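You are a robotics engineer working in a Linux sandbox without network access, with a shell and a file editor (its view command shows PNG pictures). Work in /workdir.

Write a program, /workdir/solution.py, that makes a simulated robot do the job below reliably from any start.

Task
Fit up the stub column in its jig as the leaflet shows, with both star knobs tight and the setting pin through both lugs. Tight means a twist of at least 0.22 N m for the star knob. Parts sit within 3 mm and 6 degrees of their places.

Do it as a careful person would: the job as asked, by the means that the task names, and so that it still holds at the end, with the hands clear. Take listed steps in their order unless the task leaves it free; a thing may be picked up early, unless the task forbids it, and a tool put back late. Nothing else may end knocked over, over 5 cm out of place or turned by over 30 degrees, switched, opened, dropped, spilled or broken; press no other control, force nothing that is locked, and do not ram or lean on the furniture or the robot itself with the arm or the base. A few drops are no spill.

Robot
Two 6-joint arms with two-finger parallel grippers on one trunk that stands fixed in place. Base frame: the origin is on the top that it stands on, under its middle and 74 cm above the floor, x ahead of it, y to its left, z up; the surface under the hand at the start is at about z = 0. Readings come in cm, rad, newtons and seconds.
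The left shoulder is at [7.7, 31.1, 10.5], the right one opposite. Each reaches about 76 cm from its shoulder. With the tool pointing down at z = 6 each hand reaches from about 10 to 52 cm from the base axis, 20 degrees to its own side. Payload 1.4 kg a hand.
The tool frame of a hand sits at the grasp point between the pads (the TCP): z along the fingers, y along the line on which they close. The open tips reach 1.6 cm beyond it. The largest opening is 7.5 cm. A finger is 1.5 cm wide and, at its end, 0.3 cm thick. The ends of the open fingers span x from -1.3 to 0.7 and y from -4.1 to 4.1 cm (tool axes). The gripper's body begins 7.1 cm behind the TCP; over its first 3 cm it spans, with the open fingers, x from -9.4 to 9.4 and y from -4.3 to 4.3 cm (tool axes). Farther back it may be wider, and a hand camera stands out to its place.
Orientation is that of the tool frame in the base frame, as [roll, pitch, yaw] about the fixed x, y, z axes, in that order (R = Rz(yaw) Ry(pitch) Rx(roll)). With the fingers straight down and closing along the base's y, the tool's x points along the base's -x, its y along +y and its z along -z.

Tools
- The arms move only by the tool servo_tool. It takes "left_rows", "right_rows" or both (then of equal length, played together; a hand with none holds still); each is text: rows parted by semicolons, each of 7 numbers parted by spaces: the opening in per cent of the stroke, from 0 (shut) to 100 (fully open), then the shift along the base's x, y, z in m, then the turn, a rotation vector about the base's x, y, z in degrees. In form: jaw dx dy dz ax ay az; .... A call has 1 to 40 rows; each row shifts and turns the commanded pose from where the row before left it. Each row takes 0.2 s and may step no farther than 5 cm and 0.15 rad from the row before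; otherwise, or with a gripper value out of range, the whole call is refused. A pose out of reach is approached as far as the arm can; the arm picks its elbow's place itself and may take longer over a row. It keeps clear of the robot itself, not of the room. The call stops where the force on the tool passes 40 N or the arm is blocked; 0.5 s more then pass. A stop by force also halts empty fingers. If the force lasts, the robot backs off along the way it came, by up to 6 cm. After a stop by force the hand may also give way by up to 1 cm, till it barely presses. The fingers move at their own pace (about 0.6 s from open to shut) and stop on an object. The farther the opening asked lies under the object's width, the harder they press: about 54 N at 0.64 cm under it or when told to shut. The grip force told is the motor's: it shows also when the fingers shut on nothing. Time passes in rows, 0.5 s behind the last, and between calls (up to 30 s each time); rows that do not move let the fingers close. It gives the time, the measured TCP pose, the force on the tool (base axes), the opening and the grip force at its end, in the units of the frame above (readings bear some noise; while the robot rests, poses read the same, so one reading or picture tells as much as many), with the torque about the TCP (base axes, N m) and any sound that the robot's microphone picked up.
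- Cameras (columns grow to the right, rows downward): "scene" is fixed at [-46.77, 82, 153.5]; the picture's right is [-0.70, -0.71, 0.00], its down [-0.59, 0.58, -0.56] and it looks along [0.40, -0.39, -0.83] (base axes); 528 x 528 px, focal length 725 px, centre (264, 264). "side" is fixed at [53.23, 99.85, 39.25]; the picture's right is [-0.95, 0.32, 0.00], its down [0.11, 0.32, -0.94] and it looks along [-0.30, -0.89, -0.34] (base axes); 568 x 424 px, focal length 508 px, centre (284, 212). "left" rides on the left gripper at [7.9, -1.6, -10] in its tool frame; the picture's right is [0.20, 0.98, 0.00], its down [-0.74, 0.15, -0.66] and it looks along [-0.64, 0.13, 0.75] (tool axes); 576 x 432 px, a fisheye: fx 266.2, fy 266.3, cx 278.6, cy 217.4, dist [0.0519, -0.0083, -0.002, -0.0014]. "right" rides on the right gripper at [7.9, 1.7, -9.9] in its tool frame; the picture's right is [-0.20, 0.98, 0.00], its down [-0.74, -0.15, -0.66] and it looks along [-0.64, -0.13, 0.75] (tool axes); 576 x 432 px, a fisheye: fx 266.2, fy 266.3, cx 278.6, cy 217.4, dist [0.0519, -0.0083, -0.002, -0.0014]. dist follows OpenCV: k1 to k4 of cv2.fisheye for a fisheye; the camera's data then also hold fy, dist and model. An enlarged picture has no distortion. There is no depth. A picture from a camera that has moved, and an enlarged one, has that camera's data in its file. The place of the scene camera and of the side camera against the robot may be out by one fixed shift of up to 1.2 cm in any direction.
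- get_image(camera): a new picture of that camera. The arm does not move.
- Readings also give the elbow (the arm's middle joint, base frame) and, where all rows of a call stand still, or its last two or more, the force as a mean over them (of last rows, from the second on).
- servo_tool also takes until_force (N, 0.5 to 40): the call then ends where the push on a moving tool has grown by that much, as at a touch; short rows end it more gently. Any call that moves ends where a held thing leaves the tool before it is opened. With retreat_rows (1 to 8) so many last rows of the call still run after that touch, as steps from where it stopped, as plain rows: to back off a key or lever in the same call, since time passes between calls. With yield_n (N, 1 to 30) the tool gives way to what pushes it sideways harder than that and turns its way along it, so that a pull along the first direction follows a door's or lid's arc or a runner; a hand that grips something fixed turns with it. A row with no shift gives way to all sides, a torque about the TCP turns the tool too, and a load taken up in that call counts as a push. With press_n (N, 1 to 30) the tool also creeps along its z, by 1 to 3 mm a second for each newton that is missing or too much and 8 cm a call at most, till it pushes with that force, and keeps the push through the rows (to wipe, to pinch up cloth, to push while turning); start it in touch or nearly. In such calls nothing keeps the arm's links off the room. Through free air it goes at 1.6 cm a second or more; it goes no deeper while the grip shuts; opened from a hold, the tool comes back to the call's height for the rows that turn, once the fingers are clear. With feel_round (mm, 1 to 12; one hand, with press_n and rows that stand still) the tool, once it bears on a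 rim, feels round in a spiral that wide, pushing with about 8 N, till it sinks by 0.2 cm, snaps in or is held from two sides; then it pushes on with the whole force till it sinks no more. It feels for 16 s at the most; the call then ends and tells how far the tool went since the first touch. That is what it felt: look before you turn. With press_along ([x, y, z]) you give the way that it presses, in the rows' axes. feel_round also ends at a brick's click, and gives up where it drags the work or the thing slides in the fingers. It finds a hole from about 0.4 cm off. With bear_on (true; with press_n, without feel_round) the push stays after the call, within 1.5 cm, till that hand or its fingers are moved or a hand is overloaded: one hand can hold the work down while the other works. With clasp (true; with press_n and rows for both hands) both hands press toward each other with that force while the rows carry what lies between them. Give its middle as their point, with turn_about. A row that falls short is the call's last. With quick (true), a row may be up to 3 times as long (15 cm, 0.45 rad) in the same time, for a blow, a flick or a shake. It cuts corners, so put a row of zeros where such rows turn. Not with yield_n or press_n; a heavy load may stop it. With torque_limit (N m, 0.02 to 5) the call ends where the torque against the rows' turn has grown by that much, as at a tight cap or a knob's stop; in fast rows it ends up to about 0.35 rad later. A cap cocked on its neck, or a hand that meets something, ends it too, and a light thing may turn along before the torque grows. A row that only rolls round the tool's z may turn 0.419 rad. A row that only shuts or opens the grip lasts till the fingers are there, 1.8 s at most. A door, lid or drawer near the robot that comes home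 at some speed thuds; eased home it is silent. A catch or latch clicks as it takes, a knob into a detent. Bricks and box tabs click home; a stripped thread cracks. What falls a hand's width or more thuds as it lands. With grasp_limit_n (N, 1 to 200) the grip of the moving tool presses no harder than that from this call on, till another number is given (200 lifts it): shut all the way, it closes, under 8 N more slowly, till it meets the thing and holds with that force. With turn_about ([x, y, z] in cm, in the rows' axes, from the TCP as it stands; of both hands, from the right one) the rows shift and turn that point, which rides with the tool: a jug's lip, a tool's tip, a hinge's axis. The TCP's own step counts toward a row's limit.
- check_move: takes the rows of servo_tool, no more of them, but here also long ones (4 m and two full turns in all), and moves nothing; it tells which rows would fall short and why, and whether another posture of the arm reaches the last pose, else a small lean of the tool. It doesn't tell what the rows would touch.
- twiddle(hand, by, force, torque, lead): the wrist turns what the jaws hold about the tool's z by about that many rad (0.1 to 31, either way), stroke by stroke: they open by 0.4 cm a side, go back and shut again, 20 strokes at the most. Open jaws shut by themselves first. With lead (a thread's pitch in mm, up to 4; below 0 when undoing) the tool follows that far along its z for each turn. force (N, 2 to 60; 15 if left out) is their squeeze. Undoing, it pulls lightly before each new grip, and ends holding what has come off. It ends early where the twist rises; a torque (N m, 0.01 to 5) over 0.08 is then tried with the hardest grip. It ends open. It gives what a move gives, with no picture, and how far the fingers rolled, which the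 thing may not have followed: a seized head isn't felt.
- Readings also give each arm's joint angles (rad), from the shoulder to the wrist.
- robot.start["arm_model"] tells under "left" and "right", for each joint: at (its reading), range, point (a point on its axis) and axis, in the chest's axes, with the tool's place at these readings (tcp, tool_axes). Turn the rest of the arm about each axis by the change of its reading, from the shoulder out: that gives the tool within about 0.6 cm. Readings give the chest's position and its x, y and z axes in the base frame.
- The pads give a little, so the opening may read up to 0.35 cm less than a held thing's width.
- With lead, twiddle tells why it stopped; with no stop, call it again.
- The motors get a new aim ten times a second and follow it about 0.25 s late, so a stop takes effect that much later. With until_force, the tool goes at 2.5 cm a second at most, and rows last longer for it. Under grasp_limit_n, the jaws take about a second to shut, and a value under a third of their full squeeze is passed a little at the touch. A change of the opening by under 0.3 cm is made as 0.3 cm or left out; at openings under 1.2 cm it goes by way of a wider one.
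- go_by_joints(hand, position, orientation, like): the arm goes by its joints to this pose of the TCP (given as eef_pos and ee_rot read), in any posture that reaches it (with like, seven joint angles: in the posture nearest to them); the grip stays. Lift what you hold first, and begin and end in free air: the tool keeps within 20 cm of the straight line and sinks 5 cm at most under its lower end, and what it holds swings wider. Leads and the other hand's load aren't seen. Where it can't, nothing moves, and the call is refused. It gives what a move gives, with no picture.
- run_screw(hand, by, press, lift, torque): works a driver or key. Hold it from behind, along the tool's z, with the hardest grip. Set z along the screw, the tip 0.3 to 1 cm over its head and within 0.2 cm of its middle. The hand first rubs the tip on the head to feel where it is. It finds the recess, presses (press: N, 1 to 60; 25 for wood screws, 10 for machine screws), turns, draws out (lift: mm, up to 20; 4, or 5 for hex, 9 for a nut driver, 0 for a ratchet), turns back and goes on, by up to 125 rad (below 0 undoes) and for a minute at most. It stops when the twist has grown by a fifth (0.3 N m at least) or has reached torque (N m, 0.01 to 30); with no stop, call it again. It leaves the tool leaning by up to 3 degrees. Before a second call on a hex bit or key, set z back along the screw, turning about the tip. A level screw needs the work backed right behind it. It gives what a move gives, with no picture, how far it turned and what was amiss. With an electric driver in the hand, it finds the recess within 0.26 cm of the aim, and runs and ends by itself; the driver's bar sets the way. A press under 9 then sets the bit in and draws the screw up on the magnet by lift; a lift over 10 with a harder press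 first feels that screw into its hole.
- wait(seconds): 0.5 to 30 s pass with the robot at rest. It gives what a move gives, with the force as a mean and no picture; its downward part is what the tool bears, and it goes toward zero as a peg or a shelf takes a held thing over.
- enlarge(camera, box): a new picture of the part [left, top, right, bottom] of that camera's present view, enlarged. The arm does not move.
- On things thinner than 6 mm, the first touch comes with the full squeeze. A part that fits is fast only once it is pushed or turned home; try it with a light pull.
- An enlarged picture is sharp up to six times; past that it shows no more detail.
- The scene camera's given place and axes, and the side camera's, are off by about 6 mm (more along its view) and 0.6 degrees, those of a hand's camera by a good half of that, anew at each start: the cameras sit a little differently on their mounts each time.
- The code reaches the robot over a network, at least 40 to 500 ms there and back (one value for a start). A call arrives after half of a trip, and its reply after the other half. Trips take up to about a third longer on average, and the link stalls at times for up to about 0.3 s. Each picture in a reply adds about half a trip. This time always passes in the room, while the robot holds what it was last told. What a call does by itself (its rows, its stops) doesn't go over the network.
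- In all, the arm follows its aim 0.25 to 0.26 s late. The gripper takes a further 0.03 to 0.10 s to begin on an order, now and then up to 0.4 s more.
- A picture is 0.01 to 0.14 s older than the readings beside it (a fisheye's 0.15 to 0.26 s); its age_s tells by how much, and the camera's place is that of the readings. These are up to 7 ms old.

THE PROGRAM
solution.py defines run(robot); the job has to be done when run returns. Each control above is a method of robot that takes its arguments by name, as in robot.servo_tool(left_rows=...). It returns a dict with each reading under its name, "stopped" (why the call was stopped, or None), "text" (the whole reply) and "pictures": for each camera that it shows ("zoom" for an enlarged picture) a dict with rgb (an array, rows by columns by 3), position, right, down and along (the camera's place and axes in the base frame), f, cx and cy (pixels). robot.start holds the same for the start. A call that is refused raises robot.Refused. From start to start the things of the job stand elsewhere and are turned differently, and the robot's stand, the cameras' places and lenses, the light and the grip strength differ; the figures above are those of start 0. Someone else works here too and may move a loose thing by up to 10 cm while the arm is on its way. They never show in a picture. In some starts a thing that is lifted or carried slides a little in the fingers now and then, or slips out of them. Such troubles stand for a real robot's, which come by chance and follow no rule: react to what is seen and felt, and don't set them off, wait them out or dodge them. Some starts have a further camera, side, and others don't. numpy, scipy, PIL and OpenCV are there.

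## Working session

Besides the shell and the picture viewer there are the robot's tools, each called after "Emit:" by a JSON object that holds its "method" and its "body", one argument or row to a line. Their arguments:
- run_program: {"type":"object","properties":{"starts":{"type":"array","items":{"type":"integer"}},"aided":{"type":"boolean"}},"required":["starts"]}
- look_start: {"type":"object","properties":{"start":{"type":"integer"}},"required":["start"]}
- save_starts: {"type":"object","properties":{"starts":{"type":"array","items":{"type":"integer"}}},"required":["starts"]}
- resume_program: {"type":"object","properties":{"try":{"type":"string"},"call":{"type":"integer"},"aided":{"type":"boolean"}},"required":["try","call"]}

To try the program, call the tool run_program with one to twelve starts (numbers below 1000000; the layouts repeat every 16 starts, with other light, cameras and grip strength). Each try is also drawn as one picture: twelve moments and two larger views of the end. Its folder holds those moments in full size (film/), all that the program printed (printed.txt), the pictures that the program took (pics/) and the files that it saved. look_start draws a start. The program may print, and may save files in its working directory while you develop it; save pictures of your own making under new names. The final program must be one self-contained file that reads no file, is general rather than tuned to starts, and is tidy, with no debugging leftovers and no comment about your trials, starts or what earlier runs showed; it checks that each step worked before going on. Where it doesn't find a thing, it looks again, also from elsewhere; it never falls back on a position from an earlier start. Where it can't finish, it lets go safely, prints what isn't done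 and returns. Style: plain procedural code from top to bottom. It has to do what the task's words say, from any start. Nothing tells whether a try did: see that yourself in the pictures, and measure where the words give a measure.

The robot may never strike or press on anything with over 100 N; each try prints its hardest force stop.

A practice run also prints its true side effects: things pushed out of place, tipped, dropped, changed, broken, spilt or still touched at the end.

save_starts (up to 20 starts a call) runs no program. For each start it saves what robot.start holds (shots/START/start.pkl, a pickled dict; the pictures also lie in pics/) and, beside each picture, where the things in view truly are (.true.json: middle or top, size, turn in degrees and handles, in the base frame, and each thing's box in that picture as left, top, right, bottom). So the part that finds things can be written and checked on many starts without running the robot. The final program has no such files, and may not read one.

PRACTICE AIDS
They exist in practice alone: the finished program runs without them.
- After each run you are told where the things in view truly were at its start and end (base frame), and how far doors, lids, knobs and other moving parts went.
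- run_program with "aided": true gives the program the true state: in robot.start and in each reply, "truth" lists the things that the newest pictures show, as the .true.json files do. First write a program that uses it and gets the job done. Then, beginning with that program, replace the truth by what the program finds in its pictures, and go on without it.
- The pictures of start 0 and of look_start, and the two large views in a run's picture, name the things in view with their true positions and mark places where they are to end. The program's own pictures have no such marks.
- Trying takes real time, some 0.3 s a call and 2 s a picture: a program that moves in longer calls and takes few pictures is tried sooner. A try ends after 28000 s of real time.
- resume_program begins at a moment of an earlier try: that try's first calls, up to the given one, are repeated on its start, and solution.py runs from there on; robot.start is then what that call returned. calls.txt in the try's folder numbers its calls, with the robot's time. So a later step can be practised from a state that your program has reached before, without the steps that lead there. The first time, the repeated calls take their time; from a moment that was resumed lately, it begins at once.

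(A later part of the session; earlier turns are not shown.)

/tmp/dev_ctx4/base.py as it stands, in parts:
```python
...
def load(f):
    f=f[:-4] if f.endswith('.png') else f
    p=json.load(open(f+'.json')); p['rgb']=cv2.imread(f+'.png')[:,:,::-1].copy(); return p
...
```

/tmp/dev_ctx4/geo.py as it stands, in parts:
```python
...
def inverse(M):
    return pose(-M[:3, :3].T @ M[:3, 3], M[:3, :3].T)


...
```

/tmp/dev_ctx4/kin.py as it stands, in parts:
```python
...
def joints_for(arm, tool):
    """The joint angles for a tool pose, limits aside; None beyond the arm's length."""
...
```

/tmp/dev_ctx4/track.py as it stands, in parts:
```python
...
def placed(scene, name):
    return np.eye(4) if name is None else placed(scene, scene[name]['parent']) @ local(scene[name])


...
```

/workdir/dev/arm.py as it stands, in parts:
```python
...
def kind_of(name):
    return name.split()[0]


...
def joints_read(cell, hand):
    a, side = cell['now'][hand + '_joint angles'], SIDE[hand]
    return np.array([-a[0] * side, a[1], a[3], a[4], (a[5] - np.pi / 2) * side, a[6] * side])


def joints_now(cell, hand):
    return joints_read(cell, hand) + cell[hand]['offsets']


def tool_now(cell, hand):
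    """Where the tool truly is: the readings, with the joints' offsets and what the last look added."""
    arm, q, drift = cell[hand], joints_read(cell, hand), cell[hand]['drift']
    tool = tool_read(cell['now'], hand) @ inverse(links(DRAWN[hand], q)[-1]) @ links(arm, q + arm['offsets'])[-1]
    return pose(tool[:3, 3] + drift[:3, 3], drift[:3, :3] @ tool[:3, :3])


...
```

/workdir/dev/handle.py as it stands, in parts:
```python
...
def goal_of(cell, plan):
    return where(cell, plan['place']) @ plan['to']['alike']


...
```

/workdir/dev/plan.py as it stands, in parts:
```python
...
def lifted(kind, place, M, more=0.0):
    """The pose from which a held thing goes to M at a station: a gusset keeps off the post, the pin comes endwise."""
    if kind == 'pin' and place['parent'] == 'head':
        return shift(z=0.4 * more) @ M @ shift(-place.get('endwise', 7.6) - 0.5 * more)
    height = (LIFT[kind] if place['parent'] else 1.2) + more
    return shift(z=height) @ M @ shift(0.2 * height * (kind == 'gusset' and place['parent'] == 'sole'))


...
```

```bash
cd /workdir
sed -n 70,100p runs/032_start115/log.txt | grep -v "^   moved" | cut -c1-330; echo; sed -n 385,402p runs/032_start123/log.txt | grep -v "^   moved" | cut -c1-250; grep -n "stopped" runs/032_start124/calls.txt | cut -c1-200 | head; head -3 runs/032_start124/calls.txt | cut -c1-200
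```

```text
  miss 0.23 0.54
  miss 1.94 0.54
look 12 strap 2 str2=0.81/492 hand [ 0.   -0.01  0.04 -0.16  0.47 -0.01]
  miss 0.06 0.35
  shut 2.37
look 13 strap 2 str2=0.82/343 hand [-0.    0.01  0.01  0.1  -0.4   0.01]
  gripped [ 0.02  0.01 -0.02  0.03 -0.28  0.08]
look 14 strap 2 str2=0.82/346 hand [0. 0. 0. 0. 0. 0.]
TROUBLE the left arm was stopped on its way stopped in row 7 (left hand): the held thing left the tool; the commanded pose is now the measured one ight_elbow: [-0.49, -26.41, 35.18]
left joints allow a turn about the tool's z of: [1.222, -2.967]
chest position: [0.01, 0.0, 10.51]
chest axes: [[1.0, 0.0, 0.0], [0.0, 1.0, 0.0], [0.0, 0.0, 1.0]]
stopped in row 7 (left hand): the held thing left the tool; the commanded pose is now the measured one
== checkpoint trouble 0 call 105 time 241.0
locate strap 2 [(0.58, array([21.83, 65.65]))]
PICK strap 2 left lean 12 cost 2.91 t 250.4
look 15 strap 2 str2=0.83/446 hand [-0.    0.   -0.53 -1.07 -0.66 -0.01]
  miss 2.31 0.98
look 16 strap 2 str2=0.79/473 hand [ 0.02 -0.01 -0.04 -0.25 -0.08 -0.01]
  miss 0.18 0.7
  miss 1.98 0.7
look 17 strap 2 str2=0.75/494 hand [-0.03 -0.    0.02 -0.3   0.2   0.  ]
  miss 0.2 0.59
look 18 strap 2 str2=0.75/493 hand [-0.02  0.01  0.02 -0.    0.15  0.  ]

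  miss 0.05 0.31
  shut 4.99
post tabs [0.76 0.03]
AGAIN post post 0.56 0.55
look 96 post post=0.56/570 hand [ 0.02 -0.    0.01 -0.08  0.09 -0.02]
  gripped [ 0.02  0.01  0.17  0.06 -0.43 -0.43]
look 97 post post=0.56/655 hand [0. 0. 0. 0. 0. 0.]
TROUBLE the left arm was stopped on its way stopped in row 14 (left hand): the arm was blocked; the commanded pose is now the measured one nts allow a turn about the tool's z of: [2.094, -1.92]
chest position: [-0.0, -0.01, 10.5]
chest axes: [[1.0, 0.0, -0.0001], [0.0, 1.0, -0.0001], [0.0001, 0.0001, 1.0]]
stops so far: 2, the hardest at 40 N
stopped in row 14 (left hand): the arm was blocked; the commanded pose is now the measured one
== checkpoint trouble 2 call 573 time 1137.7
look 98 post post=0.66/418 hand [0. 0. 0. 0. 0. 0.]
== checkpoint carried post call 577 time 1144.4
1 2.0 s servo_tool
2 5.0 s servo_tool
3 7.0 s servo_tool
```

```bash
cd /workdir && cat > /tmp/r5.py <<'E'
import sys; sys.path.insert(0,'/workdir/dev')
import os; os.environ["OPENBLAS_NUM_THREADS"]="1"; os.chdir('/tmp')
from handle import *
import pickle,time
cell=pickle.load(open(f'/workdir/runs/032_start123/cell_trouble2.pkl','rb'))
print(cell['now']['text'][:1100])
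plan,name=cell['plan']; hand=plan['hand']
print(plan['grip']['lean'], joints_now(cell,hand), joints_read(cell,hand), tool_now(cell,hand)[:3,3], placed(cell['things'],name)[:3,3])
M, back = goal_of(cell, plan), inverse(cell['things'][name]['at'])
print(joints_for(cell[hand],lifted(kind_of(name), plan['place'], M, 2) @ back))
E
python3 /tmp/r5.py; sed -n 566,578p runs/032_start123/calls.txt; grep -n "stroke" runs/032_start124/log.txt | grep -v None | cut -c1-200;  grep -n "stroke" runs/032_start123/log.txt | grep -v None | cut -c1-200
```

```text
time: 1137.7
left_eef_pos: [46.67, 68.84, 27.99]
left_ee_rot: [2.874, 1.112, -2.278]
left_wrist_force: [0.7, 0.9, -1.9]
left_moment: [0.01, -0.09, 0.01]
left_grip_width: 4.99
left_gripper_force: 57.0
left_joint angles: [-0.635, 0.496, 0.0, 0.956, 0.618, 2.04, 0.112]
left_elbow: [17.69, 38.58, 33.72]
right_eef_pos: [27.79, -41.48, 22.08]
right_ee_rot: [3.112, 0.551, 2.633]
right_wrist_force: [0.6, -0.1, 0.5]
right_moment: [-0.03, -0.02, -0.01]
right_grip_width: 7.49
right_gripper_force: 0.1
right_joint angles: [-0.504, -0.368, 0.0, 1.784, 1.175, 1.545, 0.005]
right_elbow: [-0.61, -26.4, 35.11]
left joints allow a turn about the tool's z of: [2.094, -1.92]
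chest position: [-0.0, -0.01, 10.5]
chest axes: [[1.0, 0.0, -0.0001], [0.0, 1.0, -0.0001], [0.0001, 0.0001, 1.0]]
stops so far: 2, the hardest at 40 N
stopped in row 14 (left hand): the arm was blocked; the commanded pose is now the measured one
45 [0.64 0.48 0.95 0.76 0.5  0.09] [0.64 0.5  0.96 0.62 0.47 0.11] [47.29 66.85 25.56] [46.82 69.43 17.97]
[ 0.04 -0.08  2.07  0.39 -0.03 -0.03]
566 1126.7 s enlarge
567 1129.2 s servo_tool
568 1130.7 s servo_tool
569 1132.1 s servo_tool
570 1133.4 s servo_tool
571 1133.5 s get_image
572 1133.6 s enlarge
573 1137.7 s servo_tool
574 1139.8 s servo_tool
575 1144.4 s servo_tool
576 1144.5 s get_image
577 1144.5 s enlarge
578 1146.8 s servo_tool
226:  stroke 180 0.04 3.25 [-0.35, 0.09, -0.08] stopped in row 27 (left hand): the torque grew by the amount asked; the commanded pose is now the measured one
311:  stroke 180 0.02 3.29 [-0.17, -0.1, -0.07] stopped in row 21 (right hand): the torque grew by the amount asked; the commanded pose is now the measured one
257:  stroke 132.76 -0.01 3.28 [-0.38, 0.3, -0.12] stopped in row 19 (left hand): the torque grew by the amount asked; the commanded pose is now the measured one
355:  stroke 180 -0.03 3.28 [-0.61, 0.02, -0.06] stopped in row 20 (left hand): the torque grew by the amount asked; the commanded pose is now the measured one
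```

```bash
cd /workdir && for s in 123 124; do grep -n "  seat [0-9]\|torque \|  thread\|  stand" runs/032_start$s/log.txt | sed 's/; the comm.*//' | cut -c1-100 | grep -v "stand 0\.[69]" | awk '{printf "%s | ", $0; if (NR%2==0) print ""}'; echo; done; cat runs/032_start124/printed.txt | head
```

```text
53:  seat 0 [ 0.01 -0.01  0.12 -0.17 -0.37 -0.13] [0.2, 0.1, -2.5] | 96:  seat 0 [ 0.1  -0.01 -0.03 -0.1   0.29 -0.05] [2.3, 0.2, 1.8] | 
138:  seat 0 [ 0.06 -0.03 -0.04  0.28 -0.06 -0.12] [-0.1, 0.2, 0.6] | 194:  thread [-0.3  -0.25  1.69 -0.   -0.   -2.09] 0.59 | 
203:  thread [-0.21 -0.23  1.81 -0.02  0.   -2.1 ] 0.71 | 208:  thread [-0.02  0.01  0.93 -0.01 -0.   -2.09] 0.13 | 
257:  stroke 132.76 -0.01 3.28 [-0.38, 0.3, -0.12] stopped in row 19 (left hand): the torque grew by | 258:  torque 0.16 167.01 | 
259:  torque 0.35 165.24 | 260:  torque 0.53 162.97 | 
306:  thread [ 0.02 -0.15  0.9   0.   -0.   -2.08] 0.11 | 355:  stroke 180 -0.03 3.28 [-0.61, 0.02, -0.06] stopped in row 20 (left hand): the torque grew by t | 
356:  torque 0.24 165.3 | 357:  torque 0.34 164.04 | 
358:  torque 0.43 161.52 | 359:  torque 0.55 159.23 | 
408:  stand 1.2 0.63 [ 0.47 -0.15  0.34  0.08 -1.12 -0.06] | 450:  seat 0 [ 0.    0.03 -0.08  0.01  0.06  0.34] [2.4, -1.7, -2.1] | 

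52:  seat 0 [-0.07 -0.03  0.13 -0.21 -0.49 -0.04] [1.5, -1.0, -3.5] | 91:  seat 0 [ 0.01 -0.   -0.03 -0.18 -0.21  0.01] [0.2, -1.5, -1.5] | 
141:  seat 0 [ 0.1  -0.04  0.05 -0.26 -0.73 -0.24] [1.1, 1.2, -0.3] | 177:  thread [-0.14  0.14  0.94  0.01  0.01 -2.08] 0.09 | 
226:  stroke 180 0.04 3.25 [-0.35, 0.09, -0.08] stopped in row 27 (left hand): the torque grew by th | 227:  torque 0.24 107.73 | 
228:  torque 0.35 105.62 | 229:  torque 0.43 103.38 | 
230:  torque 0.46 100.98 | 231:  torque 0.52 98.46 | 
232:  torque 0.61 95.88 | 262:  thread [-0.16  0.08  0.89 -0.02  0.01 -2.08] 0.11 | 
311:  stroke 180 0.02 3.29 [-0.17, -0.1, -0.07] stopped in row 21 (right hand): the torque grew by t | 312:  torque 0.22 -139.03 | 
313:  torque 0.35 -140.87 | 314:  torque 0.39 -143.45 | 
315:  torque 0.45 -145.86 | 316:  torque 0.54 -148.49 | 
364:  seat 0 [ 0.13  0.01 -0.01 -0.3  -0.09  0.06] [3.9, -2.0, -0.8] | 443:  seat 0 [ 0.2  -0.06  0.9   0.09 -0.81 -0.21] [6.8, 0.7, 11.0] | 
459:  seat 1 [-0.04  0.39  0.94  1.79  0.06 -0.67] [9.5, 0.0, 7.1] | 475:  seat 2 [ 0.71  0.33  0.94  2.01 -2.54 -0.74] [3.2, 1.7, 3.0] | 
514:  stand 1.2 0.42 [-0.05  0.16  0.26  0.36 -0.33 -0.16] | 515:  stand 1.5 0.71 [-0.05  0.17  0.24  0.35 -0.56 -0.21] | 
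551:  seat 0 [ 0.26  0.2   0.51 -1.16 -0.46 -0.09] [-0.5, 1.2, 2.7] | 561:  seat 1 [ 0.17 -0.17 -0.01  0.47 -0.39 -0.03] [-1.4, -0.5, -0.4] | 
599:  stand 1.2 0.49 [ 0.01 -0.07  0.28 -0.17 -0.05 -0.48] | 646:  seat 0 [-0.08  0.02  0.59 -0.68  0.74 -0.43] [-7.0, -1.7, 10.2] | 
667:  seat 1 [-0.15 -0.05  0.59  0.38  2.21  0.01] [-1.5, 2.5, 1.0] | 676:  seat 2 [-0.12  0.05  0.55 -0.01  2.3  -0.17] [-3.1, 0.8, 3.0] | 
689:  seat 3 [-0.17  0.16  0.63  1.31  1.56  0.48] [-1.4, 1.6, -1.0] | 706:  seat 4 [-0.11  0.11  0.53 -0.63  1.87 -0.23] [-1.2, -2.5, 3.2] | 
719:  seat 5 [-0.28  0.21  0.58  1.    2.36 -0.  ] [-2.9, 2.1, 2.0] | 728:  seat 6 [-0.16  0.08  0.58 -0.72  1.74  0.08] [-2.5, -0.5, 2.8] | 
741:  seat 7 [-0.   -0.03  0.11  0.84 -0.06  0.17] [-0.6, 1.3, 0.2] | 776:  stand 1.2 0.48 [-0.04  0.08  0.23  0.1  -0.36  0.26] | 
815:  seat 0 [-0.1  -0.06  0.02 -0.45  0.86  0.32] [1.6, -1.2, 1.1] | 854:  seat 0 [ 0.12 -0.    0.05 -0.33 -0.6   0.25] [0.9, -1.6, 1.3] | 
895:  seat 0 [ 0.05 -0.01  0.06 -0.82  0.13  0.31] [-2.0, -0.3, -1.4] | 936:  seat 0 [-0.02 -0.11  0.01 -1.09 -0.26 -0.58] [-1.5, -0.1, 0.6] | 
```

View /workdir/runs/032_start123/film.png

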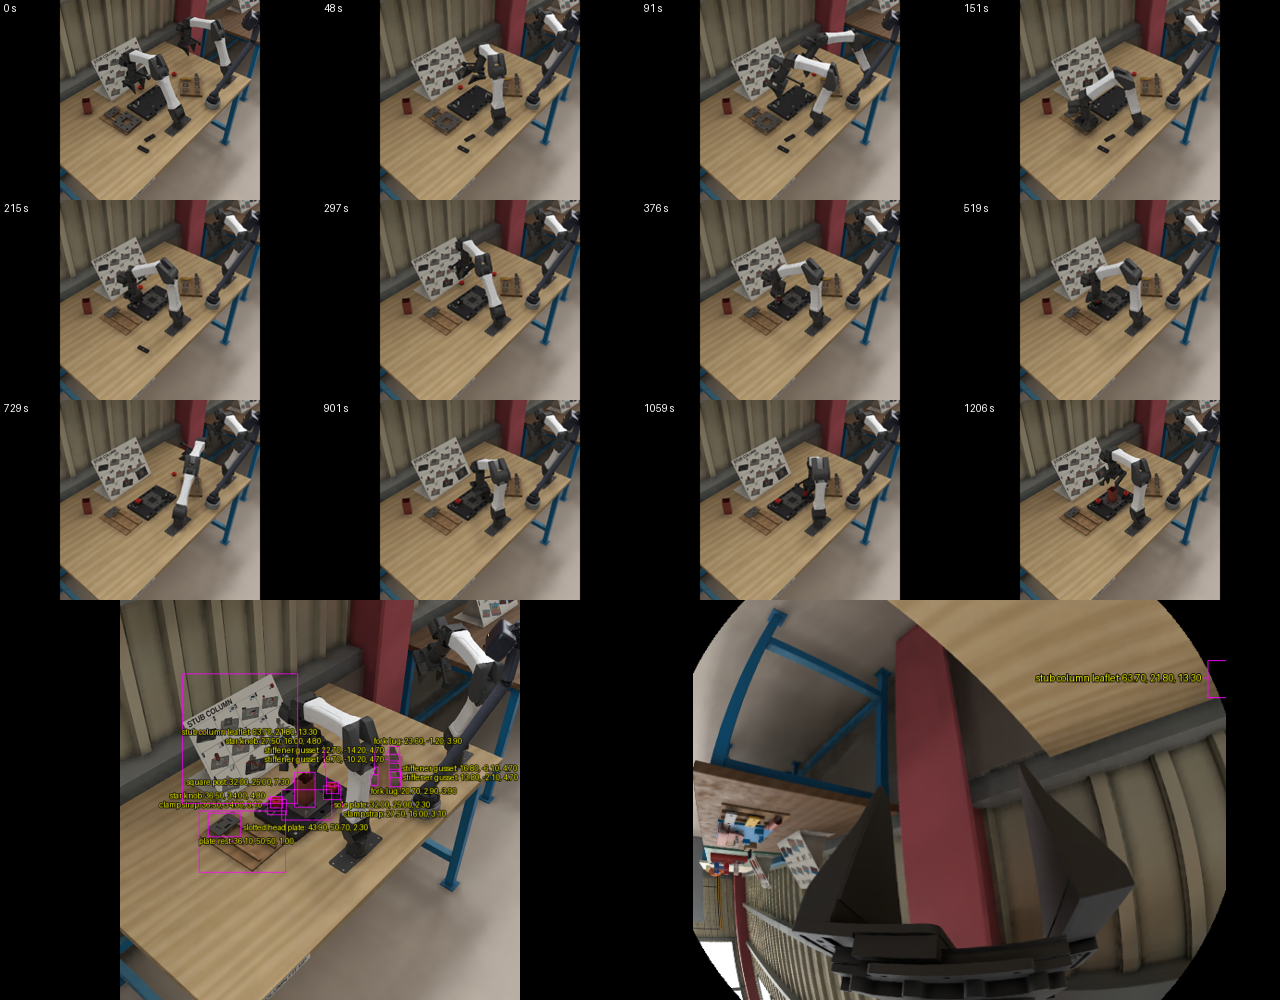

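```bash
cd /workdir; wc -l dev/*.py; cat solution.py
```

```text
   261 dev/arm.py
    55 dev/base.py
    21 dev/c_fit.py
    31 dev/c_model.py
     8 dev/dbg.py
    32 dev/devtools.py
    17 dev/drawb.py
    16 dev/drawl.py
   214 dev/find.py
    13 dev/full.py
   210 dev/geo.py
   642 dev/handle.py
    66 dev/kin.py
    11 dev/m.py
    52 dev/m_fing.py
    71 dev/m_fing2.py
    30 dev/m_hold.py
    29 dev/m_jig.py
    42 dev/m_more.py
    18 dev/m_rest.py
    19 dev/m_sole.py
    87 dev/meas.py
   108 dev/parts.py
   190 dev/plan.py
    91 dev/see.py
    17 dev/t1.py
    20 dev/t2.py
    15 dev/t3.py
    39 dev/t4.py
     7 dev/t5.py
    15 dev/t6.py
   217 dev/track.py
    26 dev/why.py
  2690 total
import os; os.environ["OPENBLAS_NUM_THREADS"]="1"
import sys; sys.path.insert(0,'/workdir/dev')
from handle import *
from devtools import *
import traceback
def run(robot):
    cell=new_cell(Counted(robot))
    try:
        survey(cell)
        checkpoint(cell,'survey')
        fit_up(cell)
    except Exception as e:
        note(traceback.format_exc()); checkpoint(cell,'fail'); print('FAIL',repr(e))
```

```bash
cd /workdir/dev; cat geo.py kin.py
```

```text
import itertools
import numpy as np
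import cv2
from scipy.optimize import least_squares
from scipy.spatial.transform import Rotation

# ---------------------------------------------------------------- poses (cm, degrees)

def pose(position=(0, 0, 0), rotation=None):
    M = np.eye(4)
    M[:3, 3] = position
    if rotation is not None:
        M[:3, :3] = rotation
    return M


def shift(x=0.0, y=0.0, z=0.0):
    return pose((x, y, z))


def turn(axis, degrees):
    return pose(rotation=Rotation.from_euler(axis, degrees, degrees=True).as_matrix())


def flat(x, y, z, yaw):
    return shift(x, y, z) @ turn('z', yaw)


def inverse(M):
    return pose(-M[:3, :3].T @ M[:3, 3], M[:3, :3].T)


def apply(M, points):
    return np.asarray(points, float) @ M[:3, :3].T + M[:3, 3]


def from_twist(v):
    return pose(v[:3], Rotation.from_rotvec(v[3:]).as_matrix())


def to_twist(M):
    return np.r_[M[:3, 3], Rotation.from_matrix(M[:3, :3]).as_rotvec()]


def yaw_of(M):
    return np.degrees(np.arctan2(M[1, 0], M[0, 0]))


def wrap(angle, period=360.0):
    return (angle + period / 2) % period - period / 2


def unit(v):
    return v / (np.linalg.norm(v, axis=-1, keepdims=True) + 1e-12)


# ---------------------------------------------------------------- cameras

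def camera_pose(picture):
    u, _, vt = np.linalg.svd(np.array([picture['right'], picture['down'], picture['along']], float).T)
    return pose(picture['position'], u @ vt)


def project(picture, P):
    """Pixels of points given in the camera's own frame."""
    if 'dist' not in picture:
        return picture['f'] * P[..., :2] / np.maximum(P[..., 2:], 1e-3) + (picture['cx'], picture['cy'])
    r = np.hypot(P[..., 0], P[..., 1]) + 1e-9
    angle = np.minimum(np.arctan2(r, P[..., 2]), 1.5)
    k, a = picture['dist'], angle * angle
    scale = angle * (1 + a * (k[0] + a * (k[1] + a * (k[2] + a * k[3])))) / r
    return P[..., :2] * scale[..., None] * (picture['f'], picture['fy']) + (picture['cx'], picture['cy'])


def sight(picture, pixels):
    """Unit rays of pixels, in the camera's own frame."""
    xy = (np.asarray(pixels, float) - (picture['cx'], picture['cy'])) / (picture['f'], picture.get('fy', picture['f']))
    if 'dist' not in picture:
        return unit(np.concatenate([xy, np.ones_like(xy[..., :1])], -1))
    r = np.linalg.norm(xy, axis=-1, keepdims=True) + 1e-9
    angle, k = r.copy(), picture['dist']
    for _ in range(8):
        a = angle * angle
        angle = r / (1 + a * (k[0] + a * (k[1] + a * (k[2] + a * k[3]))))
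    return np.concatenate([xy / r * np.sin(angle), np.cos(angle)], -1)


def on_level(picture, camera, pixels, z):
    d = sight(picture, pixels) @ camera[:3, :3].T
    return camera[:3, 3] + d * ((z - camera[2, 3]) / np.minimum(d[..., 2], -1e-3))[..., None]


# ---------------------------------------------------------------- solids

def solid(faces):
    """A mesh from plane faces; each is a list of loops, the outer one anticlockwise from outside."""
    triangles, owner, normals, sides = [], [], [], {}
    for loops in faces:
        outer = np.array(loops[0], float)
        normal = unit(np.cross(outer, np.roll(outer, -1, 0)).sum(0))
        for loop in loops:
            loop = np.array(loop, float)
            for i in range(1, len(loop) - 1):
                triangles.append(loop[[0, i, i + 1]])
                owner.append(len(normals))
            for a, b in zip(loop, np.roll(loop, -1, 0)):
                key = frozenset((tuple(a.round(6)), tuple(b.round(6))))
                sides.setdefault(key, [a, b]).append(normal)
        normals.append(normal)
    edges = np.array([s for s in sides.values() if len(s) == 4])
    return {'triangles': np.array(triangles), 'owner': np.array(owner), 'normals': np.array(normals)[owner],
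            'edges': edges[:, :2], 'beside': edges[:, 2:]}


def anticlockwise(outline):
    p = np.array(outline, float)
    q = np.roll(p, -1, 0)
    return p if (p[:, 0] * q[:, 1] - p[:, 1] * q[:, 0]).sum() > 0 else p[::-1]


def prism(outline, z0, z1, holes=()):
    loops = [anticlockwise(outline)] + [anticlockwise(h)[::-1] for h in holes]
    faces = [[[(x, y, z1) for x, y in loop] for loop in loops], [[(x, y, z0) for x, y in loop[::-1]] for loop in loops]]
    for loop in loops:
        for a, b in zip(loop, np.roll(loop, -1, 0)):
            faces.append([[(*a, z0), (*b, z0), (*b, z1), (*a, z1)]])
    return solid(faces)


def loft(rings):
    """A solid through rings of points, each anticlockwise about the way to the next."""
    faces = [[rings[0][::-1]], [rings[-1]]]
    for low, high in zip(rings, rings[1:]):
        for i in range(len(low)):
            faces.append([[low[i - 1], low[i], high[i], high[i - 1]]])
    return solid(faces)


def circle(x, y, radius, n=20):
    a = np.arange(n) * 2 * np.pi / n
    return np.c_[x + radius * np.cos(a), y + radius * np.sin(a)]


def oblong(x, y, length, width, chamfer=0.0):
    a, b, c = length / 2, width / 2, chamfer
    if not c:
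        return np.array([(-a, -b), (a, -b), (a, b), (-a, b)]) + (x, y)
    return np.array([(c - a, -b), (a - c, -b), (a, c - b), (a, b - c), (a - c, b), (c - a, b), (-a, b - c), (-a, c - b)]) + (x, y)


def lathe(x, y, profile, n=20):
    return loft([[(*p, z) for p in circle(x, y, radius, n)] for radius, z in profile])


def moved(mesh, M):
    R = M[:3, :3].T
    return dict(mesh, triangles=apply(M, mesh['triangles']), edges=apply(M, mesh['edges']),
                normals=mesh['normals'] @ R, beside=mesh['beside'] @ R)


def joined(meshes):
    first = np.cumsum([0] + [m['owner'][-1] + 1 for m in meshes])
    whole = {key: np.concatenate([m[key] for m in meshes]) for key in ('triangles', 'normals', 'edges', 'beside')}
    return dict(whole, owner=np.concatenate([m['owner'] + n for m, n in zip(meshes, first)]))


def hidden(points, mesh, eye, slack=0.04):
    """Which points the mesh hides from the eye; all three are in one frame."""
    corners = mesh['triangles'] - eye
    depth = np.einsum('ij,ij->i', corners[:, 0], mesh['normals'])
    front = depth < 0
    covered = np.zeros(len(points), bool)
    if not front.any() or not len(points):
        return covered
    corners, normals, depth = corners[front], mesh['normals'][front], depth[front]
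    distance = np.linalg.norm(points - eye, axis=1)
    rays = (points - eye) / distance[:, None]
    spokes = unit(corners.reshape(-1, 3))
    middle = unit(spokes.mean(0))
    cone = (spokes @ middle).min()
    near = np.flatnonzero(rays @ middle >= (cone if cone > 0 else -1))
    rays = rays[near] + (1.1e-6, 2.3e-6, 0.7e-6)
    above = sum((rays @ np.cross(corners[:, i - 1], corners[:, i]).T > 0).astype(np.int8) for i in range(3))
    starts = np.flatnonzero(np.diff(mesh['owner'][front], prepend=-1))
    winding = np.add.reduceat((above == 0).astype(np.int8) - (above == 3), starts, axis=1)
    reach = depth[starts] / np.minimum(rays @ normals[starts].T, -1e-9)
    covered[near] = ((winding != 0) & (reach < distance[near, None] - slack)).any(1)
    return covered


#DEV{
import os, pickle, time
cv2.setNumThreads(1)
np.set_printoptions(precision=2, suppress=True, linewidth=200)
def note(*a):
    with open('log.txt', 'a') as f:
        print(*[round(float(x), 2) if isinstance(x, (float, np.floating)) else x for x in a], file=f)
SNAPS=[0]
def snap(scene, views, label):
    from track import outline
    ims=[]
    for pic,cam in views:
        im=pic['rgb'][:,:,::-1].copy(); s=outline(scene,pic,cam,4)
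        cols=[(0,255,0),(0,255,255),(255,0,255),(255,255,0),(0,128,255)]; names=list(scene)
        for o,(u,v) in zip(s['owner'],s['pixels']): im[int(v),int(u)]=cols[names.index(o)%5]
        ims.append(np.pad(im,((0,576-im.shape[0]),(0,0),(0,0))))
    SNAPS[0]+=1; os.makedirs('snaps',exist_ok=True)
    cv2.imwrite(f'snaps/{SNAPS[0]:03d}.jpg',np.hstack(ims),[1,92]); return SNAPS[0]
from devtools import checkpoint
#DEV}
from geo import *

# ---------------------------------------------------------------- the arms

SIDE = {'left': 1.0, 'right': -1.0}
DOWN = pose(rotation=np.diag([-1.0, 1.0, -1.0]))
UPPER_ARM, FOREARM, WRIST = 26.4, (24.5, 6.0), 7.4
DRAWN = {hand: {'foot': np.array([6, 30 * side, 10.5]), 'pads': np.array([-4.4, 0, -16.63])} for hand, side in SIDE.items()}
LOWEST = np.array([-2.5, -1.536, 0.035, -1.536, -1.536, -2.06])
HIGHEST = np.array([2.5, 2.059, 3.054, 1.536, 1.536, 2.06])


def spin(axis, angle):
    i, j = (axis + 1) % 3, (axis + 2) % 3
    M = np.zeros(np.shape(angle) + (4, 4))
    M[..., axis, axis] = M[..., 3, 3] = 1
    M[..., i, i] = M[..., j, j] = np.cos(angle)
    M[..., j, i] = np.sin(angle)
    M[..., i, j] = -M[..., j, i]
    return M


def links(arm, q):
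    """The frames of the six joints and of the tool, for one set of angles or for many."""
    frames = [pose(arm['foot']) @ spin(2, q[..., 0])]
    frames.append(frames[-1] @ shift(2) @ spin(1, q[..., 1]))
    frames.append(frames[-1] @ shift(z=UPPER_ARM) @ spin(1, q[..., 2] - np.pi / 2))
    frames.append(frames[-1] @ shift(FOREARM[0], 0, FOREARM[1]) @ spin(1, q[..., 3] - np.pi / 2))
    frames.append(frames[-1] @ shift(z=-WRIST) @ spin(0, q[..., 4]))
    frames.append(frames[-1] @ spin(2, q[..., 5]))
    return frames + [frames[-1] @ pose(arm['pads']) @ DOWN]


def jacobian(arm, q):
    frames = links(arm, q)
    axes = np.array([frame[:3, axis] for frame, axis in zip(frames, (2, 1, 1, 1, 0, 2))])
    levers = frames[-1][:3, 3] - np.array([frame[:3, 3] for frame in frames[:6]])
    return np.vstack([np.cross(axes, levers).T, axes.T])


def joints_for(arm, tool):
    """The joint angles for a tool pose, limits aside; None beyond the arm's length."""
    wrist = tool @ DOWN @ pose(-arm['pads'])
    x, y, z = wrist[:3, 3] - arm['foot']
    yaw = np.arctan2(y, x)
    R = spin(2, -yaw)[:3, :3] @ wrist[:3, :3]
    pitch = np.arctan2(R[0, 2], R[2, 2])
    r, z = np.hypot(x, y) - 2 + WRIST * np.sin(pitch), z + WRIST * np.cos(pitch)
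    forearm = np.hypot(*FOREARM)
    cosine = (r * r + z * z - UPPER_ARM ** 2 - forearm ** 2) / (2 * UPPER_ARM * forearm)
    if abs(cosine) > 1:
        return None
    bend = np.arccos(cosine)
    shoulder = np.arctan2(r, z) - np.arctan2(forearm * np.sin(bend), UPPER_ARM + forearm * cosine)
    elbow = bend + np.arctan2(FOREARM[1], FOREARM[0])
    return np.array([yaw, shoulder, elbow, pitch + np.pi - shoulder - elbow,
                     -np.arcsin(np.clip(R[1, 2], -1, 1)), np.arctan2(R[1, 0], R[1, 1])])


def aimed(position, heading, lean=0.0):
    """A tool pose whose camera looks toward the heading; the fingers lean forward from straight down."""
    return flat(*position, heading) @ turn('y', -lean) @ DOWN


def tool_read(reply, hand):
    return pose(reply[hand + '_eef_pos'], Rotation.from_euler('xyz', reply[hand + '_ee_rot']).as_matrix())
```

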